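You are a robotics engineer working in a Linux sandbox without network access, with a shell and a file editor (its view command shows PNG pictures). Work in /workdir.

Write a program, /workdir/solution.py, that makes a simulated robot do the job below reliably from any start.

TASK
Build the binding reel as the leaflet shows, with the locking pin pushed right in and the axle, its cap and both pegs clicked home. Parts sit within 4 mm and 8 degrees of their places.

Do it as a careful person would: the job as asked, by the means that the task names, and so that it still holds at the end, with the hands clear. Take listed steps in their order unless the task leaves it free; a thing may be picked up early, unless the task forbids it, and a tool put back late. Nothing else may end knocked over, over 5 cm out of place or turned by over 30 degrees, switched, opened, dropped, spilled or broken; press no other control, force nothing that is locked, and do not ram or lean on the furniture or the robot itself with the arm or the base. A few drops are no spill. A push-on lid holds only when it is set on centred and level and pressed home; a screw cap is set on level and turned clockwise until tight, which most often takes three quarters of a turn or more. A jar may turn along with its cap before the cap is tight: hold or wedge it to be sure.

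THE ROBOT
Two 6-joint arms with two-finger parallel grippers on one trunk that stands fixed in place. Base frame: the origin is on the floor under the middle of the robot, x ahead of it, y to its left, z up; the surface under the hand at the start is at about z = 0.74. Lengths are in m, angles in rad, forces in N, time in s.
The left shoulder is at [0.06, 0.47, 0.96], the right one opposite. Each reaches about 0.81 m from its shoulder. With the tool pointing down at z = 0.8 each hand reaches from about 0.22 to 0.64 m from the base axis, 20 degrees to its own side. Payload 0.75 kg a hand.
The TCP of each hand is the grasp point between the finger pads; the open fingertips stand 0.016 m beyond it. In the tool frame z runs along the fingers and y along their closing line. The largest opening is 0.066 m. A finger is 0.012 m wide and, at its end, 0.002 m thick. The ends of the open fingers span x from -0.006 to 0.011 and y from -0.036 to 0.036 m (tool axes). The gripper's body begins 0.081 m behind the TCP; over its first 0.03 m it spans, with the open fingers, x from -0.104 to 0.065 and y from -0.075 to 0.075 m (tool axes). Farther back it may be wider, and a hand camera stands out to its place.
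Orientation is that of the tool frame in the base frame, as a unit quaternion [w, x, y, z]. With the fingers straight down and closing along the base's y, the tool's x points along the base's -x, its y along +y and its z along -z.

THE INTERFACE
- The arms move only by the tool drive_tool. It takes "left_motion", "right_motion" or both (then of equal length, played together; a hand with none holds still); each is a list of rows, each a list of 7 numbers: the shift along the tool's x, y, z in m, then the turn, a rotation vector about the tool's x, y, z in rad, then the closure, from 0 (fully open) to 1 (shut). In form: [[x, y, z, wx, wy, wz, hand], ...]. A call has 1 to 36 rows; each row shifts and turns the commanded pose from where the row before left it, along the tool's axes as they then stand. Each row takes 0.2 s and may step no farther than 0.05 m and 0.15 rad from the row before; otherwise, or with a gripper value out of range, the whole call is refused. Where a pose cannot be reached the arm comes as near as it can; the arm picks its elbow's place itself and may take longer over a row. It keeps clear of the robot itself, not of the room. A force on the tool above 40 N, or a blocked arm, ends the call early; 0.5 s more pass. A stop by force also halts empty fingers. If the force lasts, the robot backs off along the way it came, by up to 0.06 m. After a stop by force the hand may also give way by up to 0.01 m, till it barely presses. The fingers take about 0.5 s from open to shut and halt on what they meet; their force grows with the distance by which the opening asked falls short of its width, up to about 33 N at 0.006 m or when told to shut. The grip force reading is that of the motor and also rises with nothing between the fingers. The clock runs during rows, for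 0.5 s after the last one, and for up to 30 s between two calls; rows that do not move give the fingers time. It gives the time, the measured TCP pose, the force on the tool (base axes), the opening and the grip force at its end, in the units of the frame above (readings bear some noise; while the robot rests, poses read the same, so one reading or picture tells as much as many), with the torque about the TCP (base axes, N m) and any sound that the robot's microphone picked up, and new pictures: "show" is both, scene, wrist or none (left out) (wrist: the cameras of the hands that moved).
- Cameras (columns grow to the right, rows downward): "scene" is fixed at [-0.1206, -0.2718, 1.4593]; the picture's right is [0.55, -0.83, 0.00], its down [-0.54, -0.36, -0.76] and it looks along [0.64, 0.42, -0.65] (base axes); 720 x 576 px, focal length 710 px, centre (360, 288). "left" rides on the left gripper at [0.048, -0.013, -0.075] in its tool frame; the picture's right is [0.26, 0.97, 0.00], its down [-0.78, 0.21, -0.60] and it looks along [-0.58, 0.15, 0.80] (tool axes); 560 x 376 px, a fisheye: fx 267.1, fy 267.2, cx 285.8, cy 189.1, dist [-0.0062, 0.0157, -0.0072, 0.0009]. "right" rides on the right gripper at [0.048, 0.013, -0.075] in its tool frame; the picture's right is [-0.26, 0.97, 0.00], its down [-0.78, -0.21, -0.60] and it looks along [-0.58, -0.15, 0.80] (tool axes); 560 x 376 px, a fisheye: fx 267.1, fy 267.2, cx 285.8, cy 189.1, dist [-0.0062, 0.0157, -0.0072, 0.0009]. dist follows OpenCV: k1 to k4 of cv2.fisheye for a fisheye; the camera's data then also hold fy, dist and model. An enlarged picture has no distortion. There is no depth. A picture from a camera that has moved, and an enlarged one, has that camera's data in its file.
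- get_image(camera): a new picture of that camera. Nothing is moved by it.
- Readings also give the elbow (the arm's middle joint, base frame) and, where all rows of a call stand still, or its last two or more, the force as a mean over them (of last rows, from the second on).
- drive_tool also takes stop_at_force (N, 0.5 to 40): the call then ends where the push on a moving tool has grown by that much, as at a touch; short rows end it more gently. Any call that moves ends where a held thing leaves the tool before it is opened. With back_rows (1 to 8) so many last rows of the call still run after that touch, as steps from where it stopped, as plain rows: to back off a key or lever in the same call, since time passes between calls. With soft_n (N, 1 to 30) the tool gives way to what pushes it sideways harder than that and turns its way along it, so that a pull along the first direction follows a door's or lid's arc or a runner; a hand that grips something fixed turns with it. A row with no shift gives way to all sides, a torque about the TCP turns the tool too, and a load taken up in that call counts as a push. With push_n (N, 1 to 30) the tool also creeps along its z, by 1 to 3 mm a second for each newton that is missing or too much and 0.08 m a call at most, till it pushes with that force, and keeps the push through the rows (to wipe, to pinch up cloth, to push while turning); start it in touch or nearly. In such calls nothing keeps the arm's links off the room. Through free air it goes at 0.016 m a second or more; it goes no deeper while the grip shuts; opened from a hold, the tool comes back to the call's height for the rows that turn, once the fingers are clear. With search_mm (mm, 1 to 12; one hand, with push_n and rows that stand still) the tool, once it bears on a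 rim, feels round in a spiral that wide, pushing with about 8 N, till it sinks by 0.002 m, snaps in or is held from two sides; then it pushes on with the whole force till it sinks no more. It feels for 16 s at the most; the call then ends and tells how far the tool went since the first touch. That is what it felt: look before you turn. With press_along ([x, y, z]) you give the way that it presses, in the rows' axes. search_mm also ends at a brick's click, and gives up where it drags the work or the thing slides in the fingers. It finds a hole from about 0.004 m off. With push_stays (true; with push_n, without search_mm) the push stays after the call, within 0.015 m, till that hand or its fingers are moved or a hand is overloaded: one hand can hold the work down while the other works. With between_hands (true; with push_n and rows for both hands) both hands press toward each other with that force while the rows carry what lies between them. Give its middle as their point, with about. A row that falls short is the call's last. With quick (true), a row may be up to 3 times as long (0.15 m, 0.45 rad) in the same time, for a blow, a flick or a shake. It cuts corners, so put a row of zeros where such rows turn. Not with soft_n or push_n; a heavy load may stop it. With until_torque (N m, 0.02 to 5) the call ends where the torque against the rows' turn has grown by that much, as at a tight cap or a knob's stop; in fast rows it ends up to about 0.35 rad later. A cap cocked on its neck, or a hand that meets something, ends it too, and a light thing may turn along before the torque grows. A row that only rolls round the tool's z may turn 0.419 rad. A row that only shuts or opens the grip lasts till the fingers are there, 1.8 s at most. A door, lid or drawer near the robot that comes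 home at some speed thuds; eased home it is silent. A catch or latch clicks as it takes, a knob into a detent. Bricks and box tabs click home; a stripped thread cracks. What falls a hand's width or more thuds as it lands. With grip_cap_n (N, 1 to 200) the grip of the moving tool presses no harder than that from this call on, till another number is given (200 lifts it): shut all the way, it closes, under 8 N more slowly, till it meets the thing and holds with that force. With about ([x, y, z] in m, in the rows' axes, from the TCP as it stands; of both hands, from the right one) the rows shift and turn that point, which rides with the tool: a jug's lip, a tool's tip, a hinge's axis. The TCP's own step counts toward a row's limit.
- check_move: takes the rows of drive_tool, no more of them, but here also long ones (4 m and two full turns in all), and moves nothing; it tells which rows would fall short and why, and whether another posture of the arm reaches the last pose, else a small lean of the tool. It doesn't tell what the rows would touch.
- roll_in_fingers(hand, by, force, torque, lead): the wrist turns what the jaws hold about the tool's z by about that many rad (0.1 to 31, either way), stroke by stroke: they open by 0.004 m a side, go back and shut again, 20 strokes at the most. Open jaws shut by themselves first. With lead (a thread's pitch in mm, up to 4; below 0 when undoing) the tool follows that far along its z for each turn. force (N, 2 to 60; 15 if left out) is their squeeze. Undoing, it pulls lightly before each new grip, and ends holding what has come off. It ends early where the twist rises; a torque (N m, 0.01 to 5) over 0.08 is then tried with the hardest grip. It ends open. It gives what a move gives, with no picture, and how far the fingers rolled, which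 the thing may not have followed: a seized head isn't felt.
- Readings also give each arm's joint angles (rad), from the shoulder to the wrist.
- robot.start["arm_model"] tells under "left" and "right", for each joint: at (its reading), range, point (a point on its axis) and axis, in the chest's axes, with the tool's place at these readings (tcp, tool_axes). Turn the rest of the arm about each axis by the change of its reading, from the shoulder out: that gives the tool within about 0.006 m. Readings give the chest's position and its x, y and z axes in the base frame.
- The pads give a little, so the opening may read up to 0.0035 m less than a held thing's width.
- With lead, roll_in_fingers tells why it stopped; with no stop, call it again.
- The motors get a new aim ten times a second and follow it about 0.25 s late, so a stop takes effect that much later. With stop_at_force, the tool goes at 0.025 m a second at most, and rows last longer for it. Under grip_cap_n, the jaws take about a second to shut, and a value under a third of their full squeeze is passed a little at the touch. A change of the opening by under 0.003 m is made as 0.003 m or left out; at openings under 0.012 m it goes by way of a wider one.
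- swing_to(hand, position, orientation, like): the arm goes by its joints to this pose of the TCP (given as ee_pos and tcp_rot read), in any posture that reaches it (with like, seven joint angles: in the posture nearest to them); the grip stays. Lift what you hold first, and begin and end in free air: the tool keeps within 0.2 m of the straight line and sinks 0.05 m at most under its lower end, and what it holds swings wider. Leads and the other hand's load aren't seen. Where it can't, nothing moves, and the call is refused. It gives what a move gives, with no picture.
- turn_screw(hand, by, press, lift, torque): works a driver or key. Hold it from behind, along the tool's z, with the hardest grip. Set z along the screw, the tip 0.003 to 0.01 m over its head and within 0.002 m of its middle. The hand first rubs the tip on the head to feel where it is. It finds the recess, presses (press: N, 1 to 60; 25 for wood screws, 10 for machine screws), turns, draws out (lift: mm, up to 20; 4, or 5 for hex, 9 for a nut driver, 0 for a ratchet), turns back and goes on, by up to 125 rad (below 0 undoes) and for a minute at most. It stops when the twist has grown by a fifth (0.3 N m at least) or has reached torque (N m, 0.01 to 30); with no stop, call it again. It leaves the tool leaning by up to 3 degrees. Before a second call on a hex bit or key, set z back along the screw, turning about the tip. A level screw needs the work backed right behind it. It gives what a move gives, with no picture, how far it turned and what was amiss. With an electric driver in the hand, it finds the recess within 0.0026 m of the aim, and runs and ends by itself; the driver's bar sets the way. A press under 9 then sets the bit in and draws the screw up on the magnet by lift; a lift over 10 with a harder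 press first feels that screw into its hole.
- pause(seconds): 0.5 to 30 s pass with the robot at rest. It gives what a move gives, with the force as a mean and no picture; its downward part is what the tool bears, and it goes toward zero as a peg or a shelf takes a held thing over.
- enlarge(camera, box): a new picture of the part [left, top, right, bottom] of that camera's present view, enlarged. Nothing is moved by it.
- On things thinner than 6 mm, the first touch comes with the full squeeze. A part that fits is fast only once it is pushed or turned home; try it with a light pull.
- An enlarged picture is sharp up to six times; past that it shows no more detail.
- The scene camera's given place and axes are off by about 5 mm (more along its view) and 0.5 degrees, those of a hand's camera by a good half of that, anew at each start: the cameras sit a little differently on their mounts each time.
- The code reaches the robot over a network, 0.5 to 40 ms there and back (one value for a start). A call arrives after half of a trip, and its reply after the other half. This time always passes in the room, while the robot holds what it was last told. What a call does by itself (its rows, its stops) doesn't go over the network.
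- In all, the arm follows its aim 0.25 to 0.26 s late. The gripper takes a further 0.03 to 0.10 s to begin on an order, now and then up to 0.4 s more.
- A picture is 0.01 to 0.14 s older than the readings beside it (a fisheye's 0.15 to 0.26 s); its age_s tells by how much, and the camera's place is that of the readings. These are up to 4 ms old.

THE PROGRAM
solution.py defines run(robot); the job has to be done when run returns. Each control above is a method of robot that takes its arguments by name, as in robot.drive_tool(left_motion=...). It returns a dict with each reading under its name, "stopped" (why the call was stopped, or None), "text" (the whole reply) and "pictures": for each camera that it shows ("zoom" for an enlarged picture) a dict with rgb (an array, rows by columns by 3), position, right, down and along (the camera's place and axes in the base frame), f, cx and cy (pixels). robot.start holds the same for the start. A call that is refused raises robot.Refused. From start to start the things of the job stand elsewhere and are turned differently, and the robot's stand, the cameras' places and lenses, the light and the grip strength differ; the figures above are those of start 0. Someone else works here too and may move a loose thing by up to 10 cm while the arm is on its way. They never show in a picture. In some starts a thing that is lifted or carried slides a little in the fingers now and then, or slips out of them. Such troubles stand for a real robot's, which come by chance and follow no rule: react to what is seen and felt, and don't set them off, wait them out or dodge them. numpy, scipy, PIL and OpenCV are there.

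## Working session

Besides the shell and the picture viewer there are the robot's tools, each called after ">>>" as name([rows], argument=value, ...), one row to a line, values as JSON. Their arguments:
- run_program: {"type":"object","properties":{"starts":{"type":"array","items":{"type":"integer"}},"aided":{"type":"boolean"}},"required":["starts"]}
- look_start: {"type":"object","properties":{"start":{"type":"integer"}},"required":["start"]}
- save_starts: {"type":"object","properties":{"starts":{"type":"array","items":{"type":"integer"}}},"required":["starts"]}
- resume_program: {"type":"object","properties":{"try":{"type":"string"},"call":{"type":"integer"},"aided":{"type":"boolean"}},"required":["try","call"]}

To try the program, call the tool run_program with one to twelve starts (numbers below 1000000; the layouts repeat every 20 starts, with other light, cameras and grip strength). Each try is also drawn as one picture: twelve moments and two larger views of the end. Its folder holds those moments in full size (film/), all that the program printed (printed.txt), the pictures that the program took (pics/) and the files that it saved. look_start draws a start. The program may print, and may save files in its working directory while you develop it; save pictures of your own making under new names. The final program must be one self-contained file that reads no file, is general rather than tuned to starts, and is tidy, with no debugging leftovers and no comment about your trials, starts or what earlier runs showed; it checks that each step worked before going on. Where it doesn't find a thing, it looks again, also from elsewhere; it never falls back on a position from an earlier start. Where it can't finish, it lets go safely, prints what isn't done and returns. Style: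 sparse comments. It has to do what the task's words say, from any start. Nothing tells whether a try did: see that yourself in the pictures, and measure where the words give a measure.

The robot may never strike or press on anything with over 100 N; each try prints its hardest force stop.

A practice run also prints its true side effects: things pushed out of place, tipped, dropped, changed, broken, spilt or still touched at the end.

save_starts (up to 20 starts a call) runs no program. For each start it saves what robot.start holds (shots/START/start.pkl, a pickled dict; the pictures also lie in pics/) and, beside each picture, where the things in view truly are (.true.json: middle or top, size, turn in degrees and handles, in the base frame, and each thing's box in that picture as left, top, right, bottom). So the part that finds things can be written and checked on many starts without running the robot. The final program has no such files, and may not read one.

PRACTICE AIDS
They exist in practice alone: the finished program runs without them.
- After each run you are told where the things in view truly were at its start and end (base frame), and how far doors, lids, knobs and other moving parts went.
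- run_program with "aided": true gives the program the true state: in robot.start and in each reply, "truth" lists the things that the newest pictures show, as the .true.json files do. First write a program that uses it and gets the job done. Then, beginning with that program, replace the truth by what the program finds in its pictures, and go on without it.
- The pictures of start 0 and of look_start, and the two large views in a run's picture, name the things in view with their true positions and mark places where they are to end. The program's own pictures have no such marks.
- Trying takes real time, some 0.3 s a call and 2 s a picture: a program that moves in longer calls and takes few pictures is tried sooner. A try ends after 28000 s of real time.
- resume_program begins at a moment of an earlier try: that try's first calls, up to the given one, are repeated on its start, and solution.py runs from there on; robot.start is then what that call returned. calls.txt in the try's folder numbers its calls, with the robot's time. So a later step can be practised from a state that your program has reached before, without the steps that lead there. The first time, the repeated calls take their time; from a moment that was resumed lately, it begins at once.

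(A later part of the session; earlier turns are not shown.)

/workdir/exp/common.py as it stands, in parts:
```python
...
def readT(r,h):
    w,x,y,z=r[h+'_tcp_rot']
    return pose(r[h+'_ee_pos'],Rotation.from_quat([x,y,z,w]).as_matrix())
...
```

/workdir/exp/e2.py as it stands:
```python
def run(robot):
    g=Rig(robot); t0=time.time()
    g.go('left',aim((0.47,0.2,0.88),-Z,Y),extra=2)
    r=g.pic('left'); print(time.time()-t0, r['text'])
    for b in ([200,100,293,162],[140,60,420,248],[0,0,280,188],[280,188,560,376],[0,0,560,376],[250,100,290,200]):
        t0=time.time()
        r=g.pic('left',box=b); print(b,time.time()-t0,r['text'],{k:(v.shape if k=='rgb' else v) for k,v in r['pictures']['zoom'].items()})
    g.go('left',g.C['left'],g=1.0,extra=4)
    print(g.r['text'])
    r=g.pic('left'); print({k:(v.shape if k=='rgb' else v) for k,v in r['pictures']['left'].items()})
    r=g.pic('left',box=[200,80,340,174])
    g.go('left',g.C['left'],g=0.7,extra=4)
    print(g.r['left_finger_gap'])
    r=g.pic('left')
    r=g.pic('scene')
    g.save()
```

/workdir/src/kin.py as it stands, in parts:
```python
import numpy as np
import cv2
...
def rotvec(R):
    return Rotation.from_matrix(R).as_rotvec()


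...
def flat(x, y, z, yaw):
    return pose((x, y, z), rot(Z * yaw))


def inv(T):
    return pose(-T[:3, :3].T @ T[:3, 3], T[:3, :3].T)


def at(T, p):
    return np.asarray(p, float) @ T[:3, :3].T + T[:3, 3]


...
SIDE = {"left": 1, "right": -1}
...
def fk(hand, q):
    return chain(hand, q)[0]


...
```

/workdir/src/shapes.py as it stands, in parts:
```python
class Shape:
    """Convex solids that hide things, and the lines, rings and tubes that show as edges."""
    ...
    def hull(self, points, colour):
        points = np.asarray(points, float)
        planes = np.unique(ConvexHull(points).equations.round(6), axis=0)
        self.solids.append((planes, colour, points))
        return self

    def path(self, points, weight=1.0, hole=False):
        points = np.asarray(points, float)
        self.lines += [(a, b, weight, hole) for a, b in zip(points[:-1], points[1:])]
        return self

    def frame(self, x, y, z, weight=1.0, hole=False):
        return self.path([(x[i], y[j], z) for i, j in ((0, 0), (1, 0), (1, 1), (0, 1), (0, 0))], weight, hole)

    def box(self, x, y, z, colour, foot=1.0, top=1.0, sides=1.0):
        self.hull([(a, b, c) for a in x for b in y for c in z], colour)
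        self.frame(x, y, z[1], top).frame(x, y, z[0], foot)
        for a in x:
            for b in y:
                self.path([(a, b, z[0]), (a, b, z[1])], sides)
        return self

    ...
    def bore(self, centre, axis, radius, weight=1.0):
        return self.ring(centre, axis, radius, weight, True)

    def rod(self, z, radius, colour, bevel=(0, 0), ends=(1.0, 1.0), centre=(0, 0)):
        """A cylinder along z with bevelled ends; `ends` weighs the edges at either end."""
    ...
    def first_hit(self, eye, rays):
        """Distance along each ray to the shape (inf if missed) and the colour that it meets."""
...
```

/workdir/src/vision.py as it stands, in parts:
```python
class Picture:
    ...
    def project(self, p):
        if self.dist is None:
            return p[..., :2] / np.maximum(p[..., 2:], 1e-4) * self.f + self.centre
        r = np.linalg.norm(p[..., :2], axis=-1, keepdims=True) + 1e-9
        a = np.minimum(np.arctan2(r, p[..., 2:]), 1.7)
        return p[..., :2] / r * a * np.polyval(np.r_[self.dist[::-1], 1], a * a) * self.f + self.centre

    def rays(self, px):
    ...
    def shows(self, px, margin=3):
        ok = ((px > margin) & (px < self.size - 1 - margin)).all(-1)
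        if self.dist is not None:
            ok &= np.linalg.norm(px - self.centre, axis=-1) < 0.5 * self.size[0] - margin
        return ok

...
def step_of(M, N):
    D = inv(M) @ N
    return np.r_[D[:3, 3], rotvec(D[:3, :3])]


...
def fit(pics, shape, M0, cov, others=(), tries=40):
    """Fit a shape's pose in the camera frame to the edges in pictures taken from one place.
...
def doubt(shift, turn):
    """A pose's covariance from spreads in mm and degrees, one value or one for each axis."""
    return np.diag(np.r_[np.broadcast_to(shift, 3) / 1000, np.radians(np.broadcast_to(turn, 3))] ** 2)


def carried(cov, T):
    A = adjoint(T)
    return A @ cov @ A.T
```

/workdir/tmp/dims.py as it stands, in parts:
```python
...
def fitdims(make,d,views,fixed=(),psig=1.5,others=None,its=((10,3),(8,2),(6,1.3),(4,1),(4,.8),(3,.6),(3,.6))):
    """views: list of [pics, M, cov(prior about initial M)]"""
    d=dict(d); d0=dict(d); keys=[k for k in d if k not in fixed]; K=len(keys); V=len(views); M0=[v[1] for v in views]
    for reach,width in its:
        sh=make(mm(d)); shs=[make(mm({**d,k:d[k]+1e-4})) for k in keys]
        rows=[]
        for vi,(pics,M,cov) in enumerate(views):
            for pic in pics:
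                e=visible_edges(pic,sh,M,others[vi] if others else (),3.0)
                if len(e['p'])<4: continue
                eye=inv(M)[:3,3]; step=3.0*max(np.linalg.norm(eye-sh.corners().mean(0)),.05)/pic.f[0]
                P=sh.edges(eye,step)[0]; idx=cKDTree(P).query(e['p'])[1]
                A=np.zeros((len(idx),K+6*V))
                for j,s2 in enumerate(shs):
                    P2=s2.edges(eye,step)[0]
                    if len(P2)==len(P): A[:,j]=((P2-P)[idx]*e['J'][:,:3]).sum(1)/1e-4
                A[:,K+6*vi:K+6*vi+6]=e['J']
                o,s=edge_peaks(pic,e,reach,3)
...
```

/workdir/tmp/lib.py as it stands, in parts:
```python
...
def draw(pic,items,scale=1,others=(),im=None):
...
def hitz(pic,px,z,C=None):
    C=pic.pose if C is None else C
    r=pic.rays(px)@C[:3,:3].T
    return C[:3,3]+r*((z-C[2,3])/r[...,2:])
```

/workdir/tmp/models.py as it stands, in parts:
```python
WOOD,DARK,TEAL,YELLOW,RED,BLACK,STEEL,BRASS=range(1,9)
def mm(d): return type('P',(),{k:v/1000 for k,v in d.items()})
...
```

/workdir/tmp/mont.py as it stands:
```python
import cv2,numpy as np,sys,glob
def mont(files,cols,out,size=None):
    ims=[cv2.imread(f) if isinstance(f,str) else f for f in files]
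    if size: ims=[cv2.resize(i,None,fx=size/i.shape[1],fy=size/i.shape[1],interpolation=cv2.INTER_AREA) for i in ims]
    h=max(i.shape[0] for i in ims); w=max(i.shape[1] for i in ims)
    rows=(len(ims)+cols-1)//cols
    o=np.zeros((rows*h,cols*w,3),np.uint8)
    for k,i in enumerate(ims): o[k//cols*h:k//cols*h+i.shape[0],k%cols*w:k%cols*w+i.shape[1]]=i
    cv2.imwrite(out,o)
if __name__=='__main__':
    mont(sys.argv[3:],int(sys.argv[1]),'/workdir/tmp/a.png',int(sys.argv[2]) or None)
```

View /workdir/tmp/a.png

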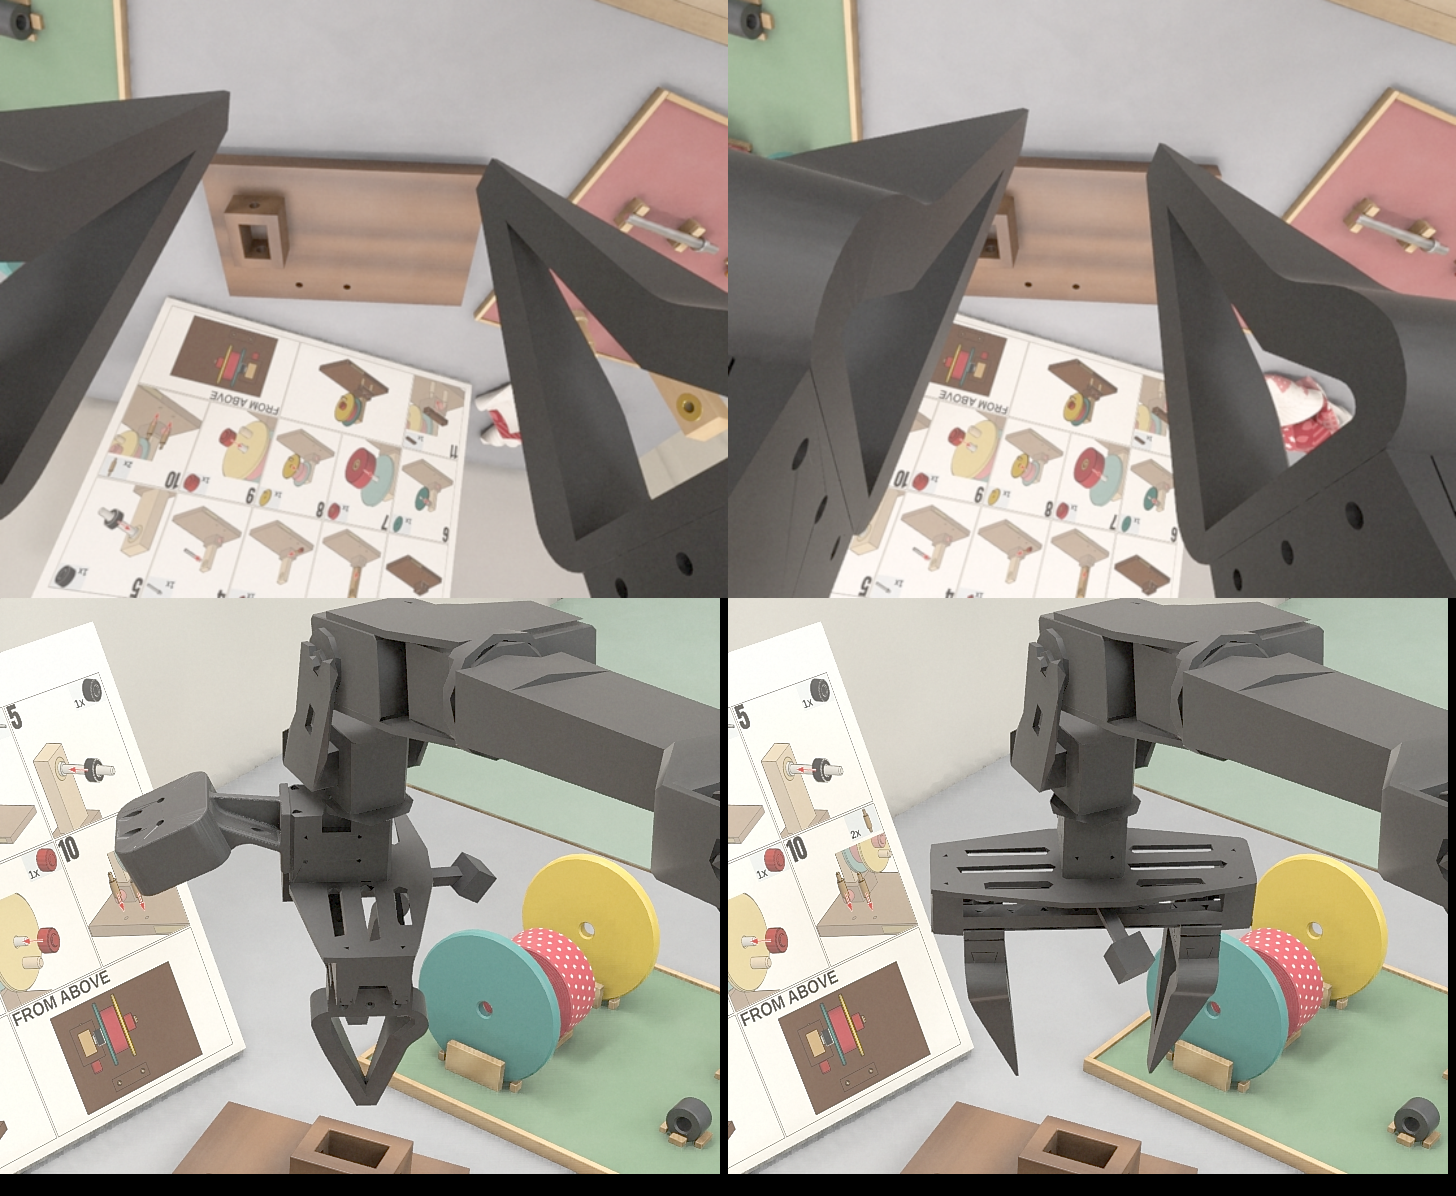

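```bash
cd /workdir; cat > tmp/f4.py <<'EOF'
exec(open('tmp/lib.py').read()); exec(open('tmp/models.py').read()); exec(open('exp/common.py').read()); exec(open('tmp/dims.py').read())
L=pickle.load(open('runs/007_start3/log.pkl','rb'))
def bp(i,px,y):
    pic=Picture(L[i][3]['pictures']['zoom']); C=inv(readT(L[i][2],'left'))@pic.pose
    px=np.array(px,float)/1.3+[0,100]; r=pic.rays(px)@C[:3,:3].T
    return (C[:3,3]+r*((y-C[1,3])/r[:,1:2]))*1000
print(bp(3,[(492,158),(477,187),(508,221),(537,537),(662,298),(578,540),(625,340)],.033))
print(bp(5,np.array([(1160,143),(1146,174),(1166,206),(1186,548),(1345,283),(1205,528),(1270,345)])-[728,0],.0165))
print(bp(3,[(229,91),(227,130),(196,150)],-.033))
for s in (3,0,4):
  st=pickle.load(open(f'shots/{s}/start.pkl','rb'))
  for h in SIDE:
    m=st['arm_model'][h]; T=fk(h,np.delete(m['at'],2)); C=inv(T)@Picture(st['pictures'][h]).pose
    print(h,C[:3,3]*1000,np.degrees(rotvec(C[:3,:3])),st['pictures'][h]['f'],st['pictures'][h]['cx'],st['pictures'][h]['cy'])
# gripper body from the scene camera
def ray(i,px):
    pic=Picture(L[i][3]['pictures']['zoom']); C=inv(readT(L[i][2],'left'))@pic.pose
    return C[:3,3],pic.rays(np.array(px,float))@C[:3,:3].T
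o,r=ray(17,[(115,235),(200,172),(140,297),(215,265),(497,282),(470,253),(478,305),(310,408),(428,412),(365,507),(282,190),(290,290),(432,262)])
print(o,(o+r*((0-o[1])/r[:,1:2]))*1000)
o,r=ray(19,np.array([(930,846),(930,935),(1255,930),(965,985),(1220,975),(1016,1075),(1152,1072),(1060,830),(1128,830)])-[728,598])
print(o,(o+r*((0-o[0])/r[:,0:1]))*1000)
EOF
python3 tmp/f4.py
```

```text
[[  4.11  33.    19.06]
 [ -5.38  33.    19.12]
 [  0.17  33.    -2.44]
 [-21.54  33.   -54.09]
 [ 19.03  33.   -40.37]
 [-12.12  33.   -56.77]
 [ 11.08  33.   -41.01]]
[[  3.93  16.5   19.78]
 [ -6.62  16.5   21.03]
 [ -0.24  16.5   -1.95]
 [-14.83  16.5  -58.13]
 [ 26.91  16.5  -48.85]
 [ -8.53  16.5  -57.65]
 [ 14.57  16.5  -47.1 ]]
[[  8.14 -33.    12.13]
 [ -1.81 -33.    12.75]
 [  5.38 -33.    -9.37]]
left [ 48.02 -12.78 -74.24] [-31.13 -24.03  72.39] 267.1 285.8 189.1
right [ 48.37  12.19 -74.52] [-25.68 -33.45 100.84] 267.1 285.8 189.1
left [ 48.09 -13.27 -74.45] [-31.18 -24.02  72.31] 267.1 285.8 189.1
right [ 48.4   12.99 -74.44] [-25.72 -33.42 100.77] 267.1 285.8 189.1
left [ 48.11 -12.91 -74.18] [-31.2  -24.    72.31] 267.1 285.8 189.1
right [ 48.71  12.85 -74.53] [-25.73 -33.42 100.78] 267.1 285.8 189.1
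[-0.06  0.73 -0.49] [[-115.64    0.   -116.52]
 [ -76.01    0.   -147.09]
 [-105.38    0.    -84.63]
 [ -69.73    0.   -101.19]
 [  62.87    0.    -92.02]
 [  48.79    0.   -106.98]
 [  55.07    0.    -79.92]
 [ -23.18    0.    -22.75]
 [  35.76    0.    -20.22]
 [   7.23    0.     37.96]
 [ -39.08    0.   -138.39]
 [ -34.45    0.    -88.11]
 [  31.48    0.   -102.44]]
[ 0.73  0.06 -0.49] [[   0.     75.19 -110.5 ]
 [   0.     75.91  -63.75]
 [   0.    -80.53  -65.83]
 [   0.     59.08  -35.74]
 [   0.    -66.16  -40.9 ]
 [   0.     32.93   18.04]
 [   0.    -36.92   16.49]
 [   0.     15.22 -118.3 ]
 [   0.    -16.1  -118.18]]
```

```bash
cd /workdir; cat > tmp/f5.py <<'EOF'
exec(open('tmp/lib.py').read()); exec(open('tmp/models.py').read()); exec(open('exp/common.py').read())
src=open('tmp/dims.py').read().replace("        sh=make(mm(d)); shs=[make(mm({**d,k:d[k]+1e-4})) for k in keys]\n","").replace("            for pic in pics:\n","            for pic in pics:\n                sh=make(mm(d),pic.gap); shs=[make(mm({**d,k:d[k]+1e-4}),pic.gap) for k in keys]\n")
exec(src)
def m_hand(p,gap):
    s=Shape()
    for k in (1,-1):
        def P(x,y,z): return (x,k*(gap/2+p.y0+y),z)
        s.hull([P(p.xa-.0003,.0003,p.zt),P(p.xb+.0003,.0003,p.zt),P(p.xa-.0003,p.t-.0003,p.zt),P(p.xb+.0003,p.t-.0003,p.zt),
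                P(p.xk-.0003,.0003,-.03),P(p.xm+.0003,.0003,-.03),P(p.xo-.0003,p.yo-.0003,-.03),P(p.xm+.0003,p.yo-.0003,-.03)],BLACK)
        s.path([P(p.xm,0,-.03),P(p.xb,0,p.zt),P(p.xa,0,p.zt),P(p.xk,0,-.03)])
        s.path([P(p.xa,p.t,p.zt),P(p.xo,p.yo,-.03)])
        s.path([P(p.w1,0,-.03),P(p.xw,0,p.zw),P(p.w2,0,-.03)],hole=True)
    return s
d=dict(y0=0,xa=6,xb=-4,zt=16,t=2,xk=21,xm=-15,xo=21,yo=18,w1=11,w2=-6,xw=2,zw=-5)
views=[];tags=[]
for s in (3,0,4,5,9,12):
    L=pickle.load(open(f'runs/007_start{s}/log.pkl','rb'))
    for h in SIDE:
        pics=[]
        for tag,hh,r0,r in L:
            if hh==h and 'zoom' in r.get('pictures',{}):
                pic=Picture(r['pictures']['zoom']); pic.gap=r0[h+'_finger_gap']; pics.append(pic); M0=inv(pic.pose)@readT(r0,h)
        cov=carried(doubt(2.5,.3),inv(M0))
        M,H,q,n=fit(pics[:1],m_hand(mm(d),pics[0].gap),M0,cov,tries=200)
        views.append([pics,M,cov,M0]); tags.append((s,h))
for it in range(2):
    vs=[v[:3] for v in views]
    src2=src.replace("M0=[v[1] for v in views]","M0=[v[3] for v in VV]").replace("for vi,(pics,M,cov)","for vi,(pics,M,cov)"); VV=views; exec(src2)
    d=fitdims(m_hand,d,vs,psig=4,its=((20,8),(16,5),(10,3),(8,2),(6,1.3),(4,1)) if it==0 else ((8,2),(6,1.3),(4,1),(4,.8),(3,.6)))
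    for v,w in zip(views,vs): v[1]=w[1]
for t,v in zip(tags,views):
    x=step_of(inv(v[3]),inv(v[1])); print(t,x[:3]*1000,np.degrees(x[3:]),[round(fit([p],m_hand(mm(d),p.gap),v[1],doubt(.01,.01))[2],2) for p in v[0]])
mont([draw(p,[(m_hand(mm(d),p.gap),v[1])])[100:460] for v in views[2:4] for p in v[0]],3,'tmp/a.png')
EOF
python3 tmp/f5.py
```

```text
y0=3.54(0.02) xa=9.06(0.66) xb=-8.94(0.66) zt=13.42(0.74) t=0.02(0.11) xk=24.01(0.69) xm=-15.62(0.66) xo=18.29(0.66) yo=17.89(0.33) w1=9.24(0.68) w2=-5.65(0.66) xw=-0.35(0.65) zw=2.62(0.72) inl 0.81
y0=3.47(0.01) xa=8.88(0.65) xb=-10.08(0.66) zt=13.64(0.71) t=0.07(0.06) xk=23.99(0.69) xm=-15.24(0.65) xo=18.13(0.66) yo=18.11(0.31) w1=9.14(0.67) w2=-5.45(0.66) xw=-0.56(0.65) zw=3.45(0.71) inl 0.67
(3, 'left') [ 2.29 -1.24 -2.17] [ 0.32 -0.29 -0.47] [0.68, 0.69, 0.58]
(3, 'right') [1.3  1.63 0.77] [-0.14  0.79  0.74] [0.69, 0.64, 0.75]
(0, 'left') [-1.73 -1.17 -2.44] [ 0.03 -1.02 -0.19] [0.63, 0.7, 0.57]
(0, 'right') [-0.57  1.03  4.39] [0.15 0.45 0.52] [0.6, 0.58, 0.73]
(4, 'left') [-0.17  2.61 -5.88] [ 0.2  -0.82 -0.1 ] [0.71, 0.63, 0.75]
(4, 'right') [1.43 0.07 2.22] [0.48 0.57 0.17] [0.7, 0.63, 0.71]
(5, 'left') [2.91 0.03 1.2 ] [ 0.24 -0.72 -0.19] [0.7, 0.72, 0.6]
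(5, 'right') [2.22 0.32 1.41] [0.18 0.76 0.41] [0.68, 0.64, 0.75]
(9, 'left') [ 2.84  1.94 -1.52] [ 0.14 -0.36  0.04] [0.75, 0.71, 0.64]
(9, 'right') [ 0.41 -2.13 -1.41] [0.22 0.55 0.44] [0.64, 0.72, 0.62]
(12, 'left') [ 1.79 -0.66  5.52] [-0.07 -0.39 -0.43] [0.67, 0.64, 0.62]
(12, 'right') [-0.52 -1.87 -2.09] [0.31 0.41 0.05] [0.63, 0.71, 0.61]
```

View /workdir/tmp/a.png

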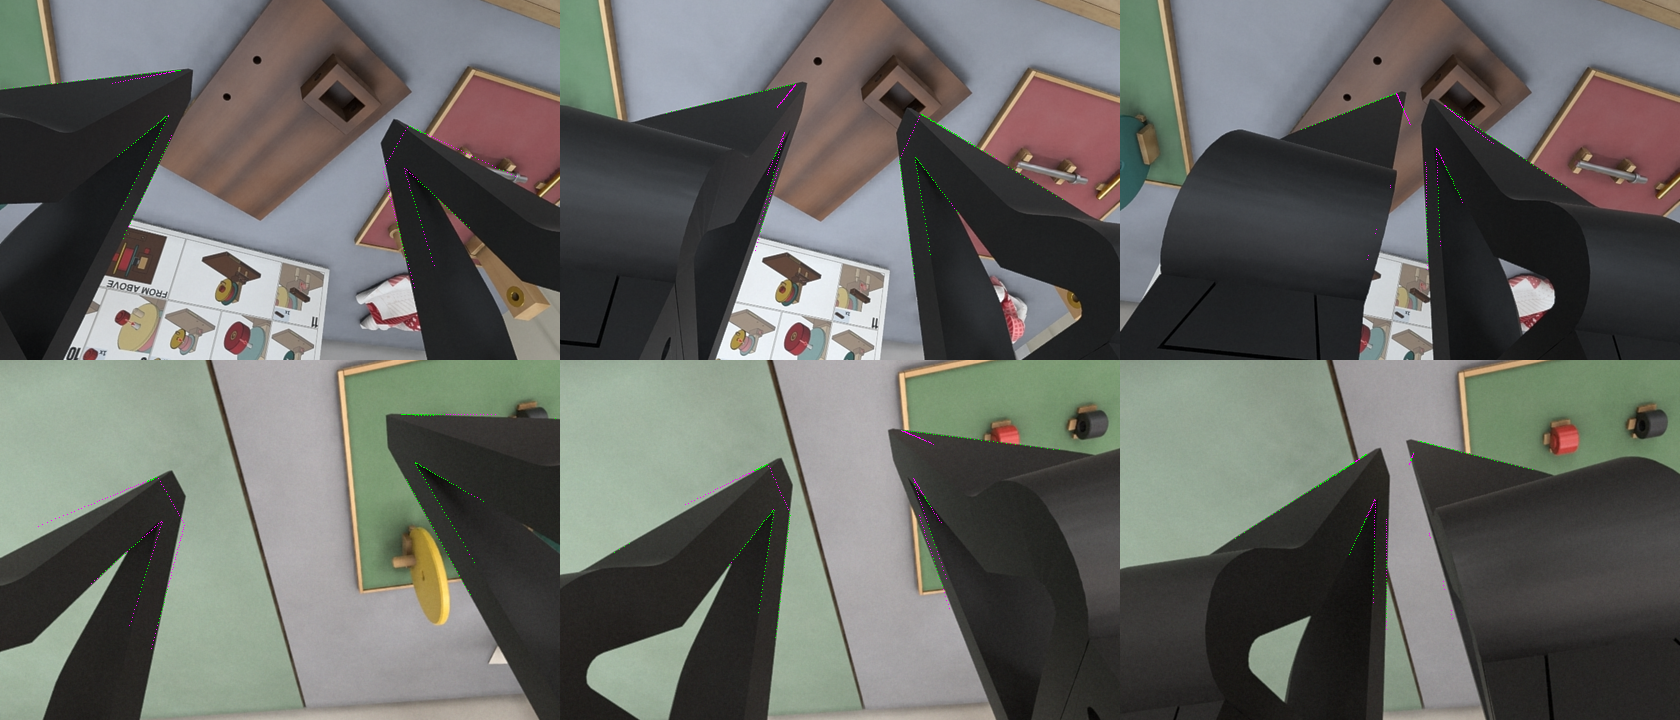

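```bash
cd /workdir; cat > tmp/f6.py <<'EOF'
exec(open('tmp/lib.py').read()); exec(open('exp/common.py').read())
np.set_printoptions(precision=1)
def silhouette(pic):
    g=pic.rgb.max(2); sat=g-pic.rgb.min(2)
    g=cv2.resize(g,None,fx=4,fy=4,interpolation=cv2.INTER_CUBIC)
    m=(g<90).astype(np.uint8)
    cs=sorted(cv2.findContours(m,cv2.RETR_EXTERNAL,cv2.CHAIN_APPROX_NONE)[0],key=cv2.contourArea)[-2:]
    return [ (cv2.approxPolyDP(c,3.0,True)[:,0]+.5)/4-.5 for c in cs]
L=pickle.load(open('runs/007_start3/log.pkl','rb'))
ims=[]
for i in (3,5,7,10,12,14):
    pic=Picture(L[i][3]['pictures']['zoom'])
    im=(255*(np.clip(pic.rgb[...,::-1],0,255)/255.)**.6).astype(np.uint8)
    h=L[i][1]; C=inv(pic.pose)@readT(L[i][2],h); gap=L[i][2][h+'_finger_gap']
    for k in (-1,1):
        c=np.round(pic.project(at(C,(0.002,k*gap/2,.010)))).astype(int)
        crop=cv2.resize(im[c[1]-45:c[1]+45,c[0]-35:c[0]+35],None,fx=4,fy=4,interpolation=cv2.INTER_CUBIC)
        print(i,k,c-[35,45]); ims.append(crop)
mont(ims,6,'tmp/a.png')
EOF
python3 tmp/f6.py
```

```text
3 -1 [138 148]
3 1 [347 196]
5 -1 [195 161]
5 1 [299 185]
7 -1 [235 170]
7 1 [261 176]
10 -1 [147 197]
10 1 [356 149]
12 -1 [195 186]
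12 1 [299 162]
14 -1 [233 177]
14 1 [259 171]
```

View /workdir/tmp/a.png

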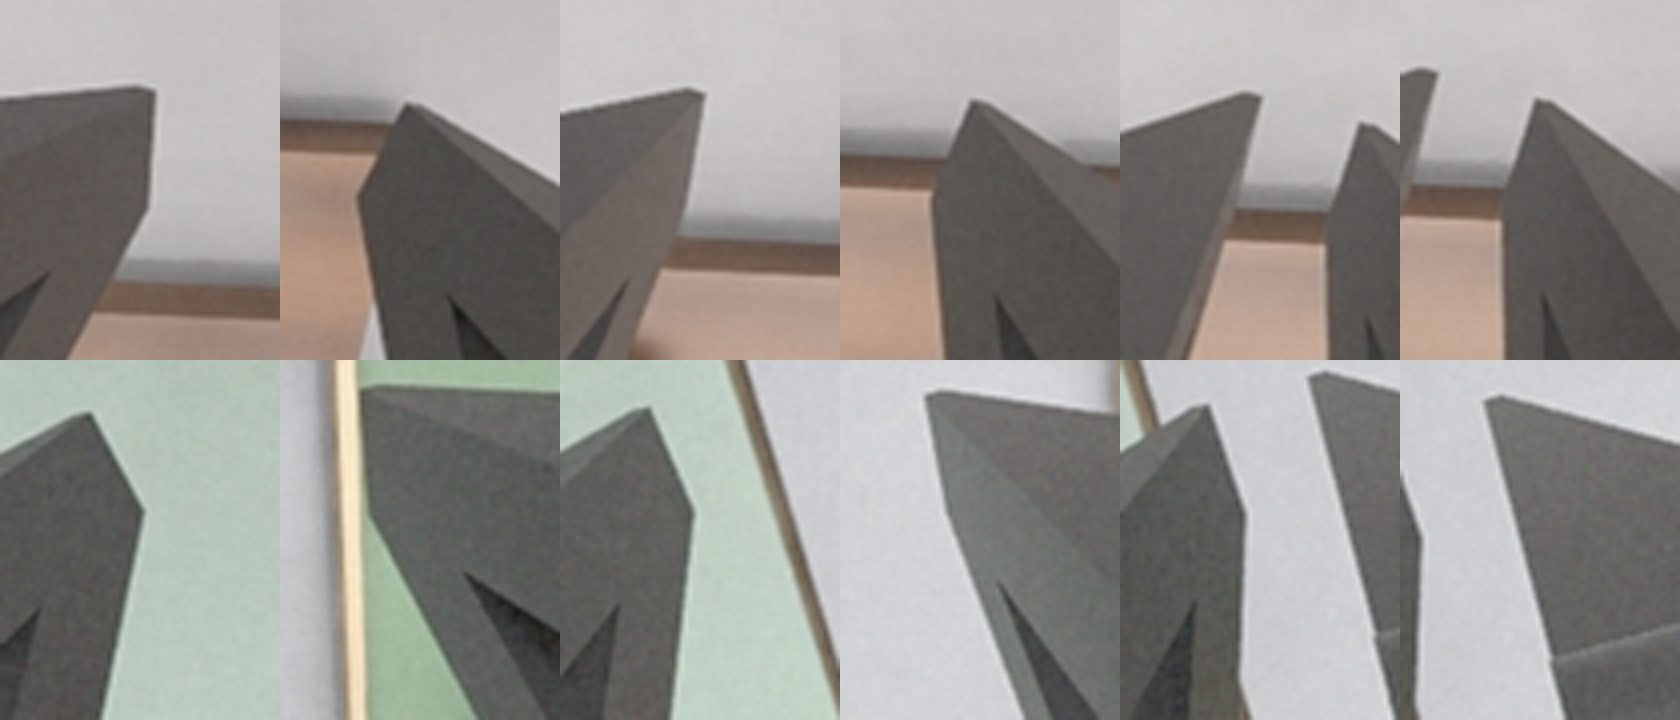

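```bash
cd /workdir; cat > tmp/f7.py <<'EOF'
exec(open('tmp/lib.py').read()); exec(open('exp/common.py').read())
np.set_printoptions(precision=1)
L=pickle.load(open('runs/007_start3/log.pkl','rb'))
org={(3,-1):(138,148),(3,1):(347,196),(5,-1):(195,161),(5,1):(299,185),(7,-1):(235,170),(7,1):(261,176),(10,-1):(147,197),(10,1):(356,149),(12,-1):(195,186),(12,1):(299,162),(14,-1):(233,177),(14,1):(259,171)}
keys=list(org)
pk={(3,-1):dict(A=(156,91),O=(138,85),B=(149,209),W=(52,267)),(3,1):dict(A=(406,102),B=(358,196),W=(446,291)),
(5,-1):dict(A=(706,93),O=(688,88),W=(630,275)),(5,1):dict(A=(972,99),B=(931,199),W=(994,290)),
(7,-1):dict(A=(1262,96),O=(1245,92)),(7,1):dict(A=(1536,98),B=(1502,200),W=(1542,288)),
(10,-1):dict(A=(91,411),B=(145,512),W=(42,604)),(10,1):dict(A=(360,389),O=(380,384),B=(369,513),W=(461,568)),
(12,-1):dict(A=(649,406),B=(695,513),W=(620,600)),(12,1):dict(A=(924,395),O=(943,390),B=(947,513),W=(998,580)),
(14,-1):dict(A=(1208,403),B=(1246,514),W=(1197,596)),(14,1):dict(A=(1483,400),O=(1501,395))}
def tri(rs):
    A=sum(np.eye(3)-np.outer(r,r) for o,r in rs); b=sum((np.eye(3)-np.outer(r,r))@o for o,r in rs); p=np.linalg.solve(A,b)
    return p*1000, max(np.linalg.norm(np.cross(p-o,r)) for o,r in rs)*1000
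for ii in ((3,5,7),(10,12,14)):
  for k in (-1,1):
    for v in 'AOBW':
        rs=[]
        for i in ii:
            if v not in pk[i,k]: continue
            n=keys.index((i,k)); px=np.array(org[i,k])+(np.array(pk[i,k][v])-[n%6*280,n//6*360]+.5)/4-.5
            pic=Picture(L[i][3]['pictures']['zoom']); h=L[i][1]; gap=L[i][2][h+'_finger_gap']
            C=inv(readT(L[ii[0]][2],h))@Picture(L[ii[0]][3]['pictures']['zoom']).pose
            rs.append((C[:3,3]-Y*k*gap/2,C[:3,:3]@pic.rays(px)))
        if len(rs)>1: print(ii,k,v,*tri(rs))
EOF
python3 tmp/f7.py
```

```text
(3, 5, 7) -1 A [ 5.6 -1.1 17.2] 0.0808215180406841
(3, 5, 7) -1 O [ 5.6 -2.5 17.3] 0.1433231672563257
(3, 5, 7) -1 W [-0.7 -3.  -0. ] 0.20032743700499908
(3, 5, 7) 1 A [ 5.3 -1.1 17. ] 0.13336202554395626
(3, 5, 7) 1 B [-4.2 -1.3 16.5] 0.15555249926433345
(3, 5, 7) 1 W [-1.   0.6  0.1] 0.12194306634504382
(10, 12, 14) -1 A [11.  -1.9 16.8] 0.09185067231112293
(10, 12, 14) -1 B [ 1.1 -1.8 16.7] 0.06708713965395642
(10, 12, 14) -1 W [ 4.8 -3.5 -0.8] 0.09523158021528594
(10, 12, 14) 1 A [11.4 -2.  16.6] 0.08399807960521885
(10, 12, 14) 1 O [11.5 -0.6 16.6] 0.0663412384315944
(10, 12, 14) 1 B [ 1.2 -2.  17.3] 0.08629627243820297
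(10, 12, 14) 1 W [4.4 0.1 0.3] 0.22197313792766
```

```bash
cd /workdir; python3 - <<'EOF'
s=open('tmp/f5.py').read()
s=s.replace("return (x,k*(gap/2+p.y0+y),z)","return (x+p.x0,k*(gap/2+p.y0+y+(p.zt-z)*p.sl*10),z)")
s=s.replace("d=dict(y0=0,xa=6,xb=-4,zt=16,t=2,xk=21,xm=-15,xo=21,yo=18,w1=11,w2=-6,xw=2,zw=-5)","d=dict(x0=2.5,sl=10,y0=0,xa=5,xb=-5,zt=16.5,t=1.4,xk=21,xm=-21,xo=21,yo=16,w1=11,w2=-11,xw=-1,zw=-0.3)")
s=s.replace("d=fitdims(m_hand,d,vs,psig=4,its=((20,8),(16,5),(10,3),(8,2),(6,1.3),(4,1)) if it==0","d=fitdims(m_hand,d,vs,psig=3,fixed=('xa','t','y0','xb')[:4-it*2],its=((20,6),(16,4),(10,3),(8,2),(6,1.3),(4,1)) if it==0")
s=s.replace("views.append([pics,M,cov,M0])","views.append([pics,M,cov,M0]); print(round(q,2),end=' ')")
open('tmp/f5.py','w').write(s)
EOF
python3 tmp/f5.py;  python3 -c "
import cv2
i=cv2.imread('tmp/a.png'); cv2.imwrite('tmp/a.png',i[:,:1120])"
```

```text
0.6 0.54 0.55 0.52 0.58 0.57 0.56 0.56 0.58 0.54 0.52 0.55 x0=3.60(0.71) sl=9.83(0.06) zt=16.71(0.68) xk=20.01(0.23) xm=-21.57(0.28) xo=14.23(0.17) yo=17.63(0.28) w1=4.52(0.16) w2=-11.53(0.27) xw=-1.33(0.05) zw=-1.17(0.69) inl 0.88
x0=3.74(0.71) sl=10.01(0.07) y0=-0.03(0.02) xb=-5.05(0.06) zt=16.43(0.68) xk=20.02(0.23) xm=-21.66(0.27) xo=14.12(0.16) yo=17.63(0.26) w1=4.39(0.16) w2=-11.63(0.27) xw=-1.35(0.04) zw=-1.23(0.68) inl 0.83
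(3, 'left') [ 1.79 -1.4  -2.18] [ 0.22  0.08 -0.37] [0.8, 0.84, 0.8]
(3, 'right') [2.03 1.55 0.69] [-0.23  0.23  0.56] [0.87, 0.82, 0.81]
(0, 'left') [-2.63 -1.26 -2.49] [-0.06 -0.32  0.12] [0.79, 0.83, 0.76]
(0, 'right') [0.11 0.99 4.37] [ 0.14 -0.04  0.47] [0.82, 0.81, 0.93]
(4, 'left') [-0.62  2.5  -5.92] [ 0.1  -0.48  0.07] [0.89, 0.79, 0.96]
(4, 'right') [ 2.3  -0.09  2.24] [ 0.35 -0.1  -0.06] [0.85, 0.83, 0.82]
(5, 'left') [ 2.48 -0.03  1.11] [ 0.18 -0.37 -0.05] [0.82, 0.85, 0.79]
(5, 'right') [3.02 0.16 1.44] [0.06 0.12 0.15] [0.86, 0.8, 0.85]
(9, 'left') [ 2.42  1.95 -1.6 ] [ 0.12 -0.05  0.17] [0.88, 0.85, 0.76]
(9, 'right') [ 0.96 -2.43 -1.36] [0.   0.09 0.24] [0.8, 0.89, 0.73]
(12, 'left') [ 1.55 -0.59  5.45] [-0.02 -0.19 -0.34] [0.85, 0.83, 0.74]
(12, 'right') [-0.09 -2.11 -2.05] [ 0.14  0.04 -0.12] [0.79, 0.88, 0.88]
```

View /workdir/tmp/a.png

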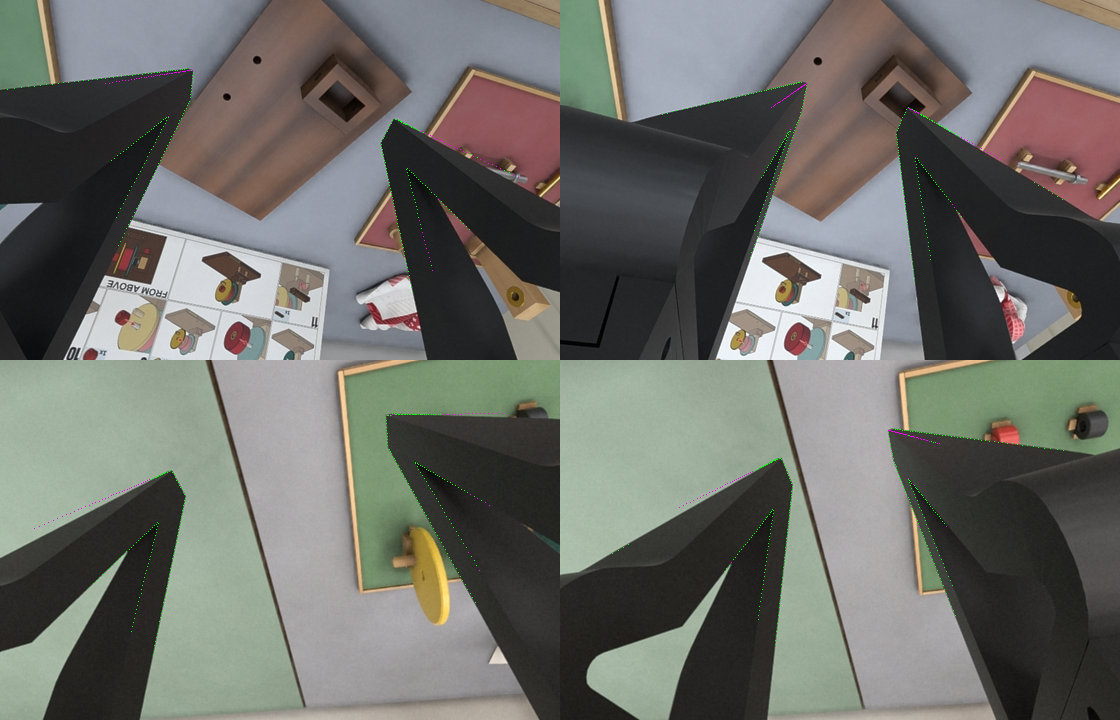

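```bash
cd /workdir
sed -i 's/xo=21,yo=16,w1=11/xo=19,yo=12,w1=4.4/' tmp/f5.py; python3 tmp/f5.py | sed -n 2p
cat > tmp/f8.py <<'EOF'
exec(open('tmp/lib.py').read()); exec(open('tmp/models.py').read()); exec(open('exp/common.py').read())
np.set_printoptions(precision=2)
def white_of(pic):
    px=np.stack(np.meshgrid(np.arange(4,pic.size[0],4),np.arange(4,pic.size[1],4)),-1).reshape(-1,2)
    p=hitz(pic,px,.74); c=pic.rgb[px[:,1],px[:,0]]
    ok=(p[:,0]>.25)&(p[:,0]<.7)&(p[:,1]>-.35)&(p[:,1]<.65)&(c.min(1)>80)&(c.max(1)<245)&(c.max(1)<1.33*c.min(1))
    c=c[ok]; c=c/c[:,1:2]
    m=np.median(c,0)
    for w in (.12,.06,.04): m=np.median(c[np.abs(c-m).max(1)<w],0)
    return m,ok.sum()
S={}
for s in range(20):
    st=pickle.load(open(f'shots/{s}/start.pkl','rb'))
    print(s,[ (np.round(white_of(Picture(d))[0][[0,2]],2).tolist()) for c,d in st['pictures'].items()],end='\n' if s%2 else ' ')
    for cam in ('scene',):
        pic=Picture(st['pictures'][cam]); w=white_of(pic)[0]
        for t in json.load(open(f'shots/{s}/pics/000_{cam}.true.json'))['things']:
            if 'yaw' not in t: continue
            p=np.array(t['centre']); n=t['name']
            if 'tray' in n: p=at(flat(*p[:2],.748,np.radians(t['yaw'])),(.09,-.1,0))
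            if 'disc' in n or 'roll' in n: p=p+Z*.025
            if 'base' in n: p=at(flat(*p[:2],.762,np.radians(t['yaw'])),(.06,0,0))
            px=np.round(pic.project(at(inv(pic.pose),p))).astype(int)
            if not pic.shows(px): continue
            c=np.median(pic.rgb[px[1]-2:px[1]+3,px[0]-2:px[0]+3].reshape(-1,3),0)/w
            S.setdefault(n,[]).append(c)
for n,c in S.items():
    c=np.array(c); hsv=cv2.cvtColor((c/255).astype(np.float32)[None],cv2.COLOR_RGB2HSV)[0]; hsv[:,0]=(hsv[:,0]+60)%360-60
    print(n,len(c),*[np.percentile(hsv[:,k],[20,50,80]) for k in range(3)])
EOF
python3 tmp/f8.py
```

```text
x0=3.74(0.71) sl=10.01(0.07) y0=-0.03(0.02) xb=-5.05(0.06) zt=16.41(0.68) xk=20.01(0.23) xm=-21.65(0.27) xo=14.11(0.16) yo=17.63(0.26) w1=4.39(0.16) w2=-11.63(0.27) xw=-1.35(0.04) zw=-1.25(0.68) inl 0.83
0 [[0.9900000095367432, 1.0499999523162842], [1.0199999809265137, 1.0099999904632568], [0.9599999785423279, 1.0800000429153442]] 1 [[0.9800000190734863, 0.9800000190734863], [0.9900000095367432, 0.9800000190734863], [1.0199999809265137, 0.9700000286102295]]
2 [[1.0199999809265137, 1.0099999904632568], [1.0099999904632568, 1.0199999809265137], [0.9900000095367432, 1.0299999713897705]] 3 [[1.0099999904632568, 0.9900000095367432], [1.0, 1.0199999809265137], [1.0299999713897705, 1.0]]
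4 [[0.949999988079071, 1.0199999809265137], [0.9900000095367432, 0.9900000095367432], [0.9700000286102295, 1.0299999713897705]] 5 [[1.100000023841858, 0.9300000071525574], [1.0399999618530273, 0.9599999785423279], [1.0399999618530273, 0.9599999785423279]]
6 [[1.0199999809265137, 0.9700000286102295], [0.9900000095367432, 0.9900000095367432], [1.0299999713897705, 0.949999988079071]] 7 [[1.0299999713897705, 0.9700000286102295], [1.0199999809265137, 0.9700000286102295], [1.0700000524520874, 0.9399999976158142]]
8 [[1.0199999809265137, 0.9800000190734863], [1.0299999713897705, 0.9800000190734863], [1.0299999713897705, 0.9900000095367432]] 9 [[1.0, 0.9800000190734863], [0.9900000095367432, 0.9800000190734863], [0.949999988079071, 1.0]]
10 [[1.0, 0.9599999785423279], [1.0199999809265137, 0.9700000286102295], [0.9800000190734863, 1.0]] 11 [[1.0099999904632568, 1.0], [0.9399999976158142, 1.0199999809265137], [1.0199999809265137, 1.0]]
12 [[1.0299999713897705, 0.9900000095367432], [1.0299999713897705, 0.9900000095367432], [1.0299999713897705, 0.9800000190734863]] 13 [[0.9900000095367432, 1.0], [0.9900000095367432, 1.0399999618530273], [0.9900000095367432, 1.0]]
14 [[1.0099999904632568, 1.0499999523162842], [0.9800000190734863, 1.0499999523162842], [0.9700000286102295, 1.0700000524520874]] 15 [[1.0199999809265137, 0.9800000190734863], [1.0099999904632568, 0.9900000095367432], [1.0199999809265137, 0.9800000190734863]]
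16 [[1.0299999713897705, 1.0299999713897705], [0.9800000190734863, 1.059999942779541], [1.0399999618530273, 1.0299999713897705]] 17 [[1.0499999523162842, 0.9399999976158142], [1.0199999809265137, 0.9599999785423279], [1.0499999523162842, 0.9700000286102295]]
18 [[1.0099999904632568, 0.9800000190734863], [1.0299999713897705, 0.9599999785423279], [1.0700000524520874, 0.9599999785423279]] 19 [[1.0099999904632568, 0.9599999785423279], [1.059999942779541, 0.9399999976158142], [1.0099999904632568, 0.9599999785423279]]
reel base 20 [22.58 23.53 24.45] [0.35 0.4  0.41] [0.45 0.53 0.58]
reel post 20 [29.86 30.63 32.09] [0.5  0.53 0.55] [0.41 0.48 0.58]
locking pin 20 [ 7.81 20.98 34.68] [0.39 0.47 0.59] [0.31 0.39 0.54]
spacer 20 [ 45.16  81.43 101.62] [0.03 0.08 0.22] [0.14 0.23 0.3 ]
plain disc 20 [155.34 167.04 170.16] [0.34 0.41 0.45] [0.3  0.35 0.4 ]
binding roll 20 [-2.85 -2.14 -0.23] [0.53 0.63 0.69] [0.56 0.73 0.83]
crank disc 20 [44.34 45.26 46.39] [0.19 0.68 0.73] [0.33 0.61 0.64]
guide bar 20 [20.62 23.19 24.05] [0.32 0.38 0.5 ] [0.31 0.53 0.62]
reel axle 20 [ 2.97  9.52 22.73] [0.08 0.21 0.41] [0.35 0.45 0.62]
axle cap 20 [ 3.42  6.17 21.02] [0.47 0.59 0.72] [0.41 0.52 0.77]
guide peg 40 [11.97 26.3  29.9 ] [0.45 0.48 0.53] [0.48 0.56 0.61]
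green parts tray 20 [105.98 107.84 109.57] [0.24 0.25 0.26] [0.49 0.55 0.59]
binding reel leaflet 6 [36.75 42.8  70.51] [0.02 0.07 0.08] [0.92 0.95 0.98]
red parts tray 4 [ 3.39  3.98 10.4 ] [0.29 0.45 0.45] [0.42 0.57 0.59]
```

```bash
cd /workdir; cat > src/colours.py <<'EOF'


# Hue range in degrees and least saturation; steel mirrors its surroundings and has no colour.
ANY, WOOD, WALNUT, TEAL, YELLOW, RED, BRASS, GREEN, PINK, BLACK = range(10)
COLOURS = {WOOD: (24, 42, 0.25), WALNUT: (5, 36, 0.1), TEAL: (150, 195, 0.2), YELLOW: (38, 58, 0.45),
           RED: (-14, 13, 0.5), BRASS: (20, 62, 0.35), GREEN: (80, 145, 0.13), PINK: (-20, 12, 0.22)}


def looks_like(rgb, colour):
    """From 0 to 1, how well each pixel has that colour."""
    hsv = cv2.cvtColor(np.clip(rgb, 0, None).astype(np.float32) / 255, cv2.COLOR_RGB2HSV)
    hue, sat, value = (hsv[..., 0] + 60) % 360 - 60, hsv[..., 1], hsv[..., 2]
    if colour == BLACK:
        return np.clip((0.5 - value) / 0.1, 0, 1) * np.clip((0.09 - sat * value) / 0.04, 0, 1)
    low, high, least = COLOURS[colour]
    return np.clip(np.minimum(hue - low, high - hue) / 5 + 1, 0, 1) * np.clip((sat - least) / 0.08 + 1, 0, 1)
EOF
cat > src/parts.py <<'EOF'


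TABLE, TRAY, DECK = 0.74, 0.748, 0.022
SOCKET = np.array([-0.08, 0.022, DECK])
PEG_HOLES = np.array([[-0.05, -0.062, DECK], [0.002, -0.062, DECK]])
PIN_HEIGHT, AXLE_HEIGHT = 0.015, 0.1
TIP = np.array([0.0037, 0.0, 0.0164])


def span(middle, half):
    return middle - half, middle + half


def base_shape():
    x, y, _ = SOCKET
    s = Shape().box(span(0, 0.13), span(0, 0.085), (0.002, DECK), WALNUT, foot=0.4)
    s.box(span(x, 0.0237), span(y, 0.0317), (DECK, 0.0517), WALNUT, foot=0.3, sides=0.6)
    s.frame(span(x, 0.0124), span(y, 0.0205), 0.0517, hole=True)
    for k in (1, -1):
        s.bore((x, y + k * 0.0317, DECK + PIN_HEIGHT), Y, 0.005, 0.4)
    for hole in PEG_HOLES:
        s.bore(hole, Z, 0.0042)
    return s


def post_shape():
    s = Shape().box(span(0, 0.0119), span(0, 0.0199), (0, 0.12), WOOD)
    return s.bore((0.0122, 0, AXLE_HEIGHT), X, 0.013).bore((0.0122, 0, AXLE_HEIGHT), X, 0.0054, 0.6)


def wheel(radius, half, colour, bevel, mouth):
    s = Shape().rod(span(0, half), radius, colour, (bevel, bevel))
    return s.bore(Z * half, Z, mouth).bore(-Z * half, Z, mouth)


def peg_shape():
    s = Shape().rod((0.014, 0.042), 0.007, WOOD).rod((0, 0.014), 0.004, WOOD, (0.0015, 0), (1, 0))
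    return s.rod((0.042, 0.056), 0.004, WOOD, (0, 0.0015), (0, 1))


def bar_shape():
    s = Shape().box(span(0, 0.0379), span(0, 0.0108), (0, 0.0119), WALNUT, foot=0.5)
    return s.bore((0.026, 0, 0.0119), Z, 0.0046).bore((-0.026, 0, 0.0119), Z, 0.0046)


SHAPES = {
    "base": base_shape(),
    "post": post_shape(),
    "pin": Shape().rod((0, 0.068), 0.004, BRASS, (0.0015, 0), (1, 0)).rod((0.068, 0.086), 0.009, RED, (0, 0.002)),
    "axle": Shape().rod((0, 0.104), 0.005, ANY, (0.0015, 0.0015)).rod((0.016, 0.0205), 0.008, ANY),
    "spacer": wheel(0.013, 0.008, BLACK, 0.0008, 0.007),
    "plain disc": wheel(0.055, 0.004, TEAL, 0.0015, 0.007),
    "roll": wheel(0.0377, 0.016, RED, 0, 0.013),
    "crank disc": wheel(0.055, 0.004, YELLOW, 0.0015, 0.007),
    "cap": Shape().rod((0, 0.018), 0.0137, RED, (0.001, 0.001)).rod((0.018, 0.02), 0.0075, RED, ends=(0, 0.5))
                  .bore((0, 0, 0), Z, 0.0067),
    "first peg": peg_shape(),
    "second peg": peg_shape(),
    "bar": bar_shape(),
}


@lru_cache(64)
def finger_shape(gap):
    s = Shape()
    for k in (1, -1):
        def spot(x, y, z):
            return TIP[0] + x / 1000, k * (gap / 2 + y / 1000 + 0.1 * (TIP[2] - z / 1000)), z / 1000
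        s.hull([spot(x, y, 16.4) for x in (-4.8, 4.8) for y in (0.2, 1.2)]
               + [spot(x, y, -30) for x in (-21, 19.7) for y in (0.2, 14)], BLACK)
        s.hull([spot(x, y, z) for x, z in KNUCKLE for y in (0, 19)], BLACK)
        s.path([spot(-21.6, 0, -30), spot(-5, 0, 16.4), spot(5, 0, 16.4), spot(20, 0, -30)])
        s.path([spot(4.4, 0, -30), spot(-1.35, 0, -1.25), spot(-11.6, 0, -30)], hole=True)
    return s


KNUCKLE = ((-21, -30), (20, -30), (25, -35), (27.5, -42), (26.5, -49), (21, -56), (18, -81), (-21, -81), (-27, -44))
EOF
sed -i 's/^import numpy as np/from functools import lru_cache\n\nimport numpy as np/' src/kin.py
cat > tmp/f9.py <<'EOF'
exec(open('tmp/lib.py').read()); exec(open('exp/common.py').read())
L=pickle.load(open('runs/007_start5/log.pkl','rb')); ims=[]
for h in SIDE:
    M=None
    for tag,hh,r0,r in L:
        if hh==h and 'zoom' in r.get('pictures',{}):
            pic=Picture(r['pictures']['zoom']); sh=finger_shape(r0[h+'_finger_gap'])
            if M is None:
                M0=inv(pic.pose)@readT(r0,h); M,H,q,n=fit([pic],sh,M0,carried(doubt(3,.3),inv(M0)),tries=200); print(q,step_of(inv(M0),inv(M))*1000)
            px=np.stack(np.meshgrid(np.arange(560),np.arange(560)),-1).reshape(-1,2)
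            m=np.isfinite(sh.first_hit(inv(M)[:3,3],pic.rays(px)@M[:3,:3])[0]).reshape(560,560).astype(np.uint8)
            im=pic.rgb[...,::-1].astype(np.uint8).copy(); cv2.drawContours(im,cv2.findContours(m,cv2.RETR_LIST,cv2.CHAIN_APPROX_NONE)[0],-1,(0,0,255),1); ims.append(im[120:500])
mont(ims,3,'tmp/a.png',480)
EOF
python3 tmp/f9.py
```

```text
0.8012422360248447 [ 1.38 -0.16  1.37 -1.24  1.74 -5.16]
0.7484177215189873 [ 3.73  0.14  1.28  0.46 -3.76  3.16]
```

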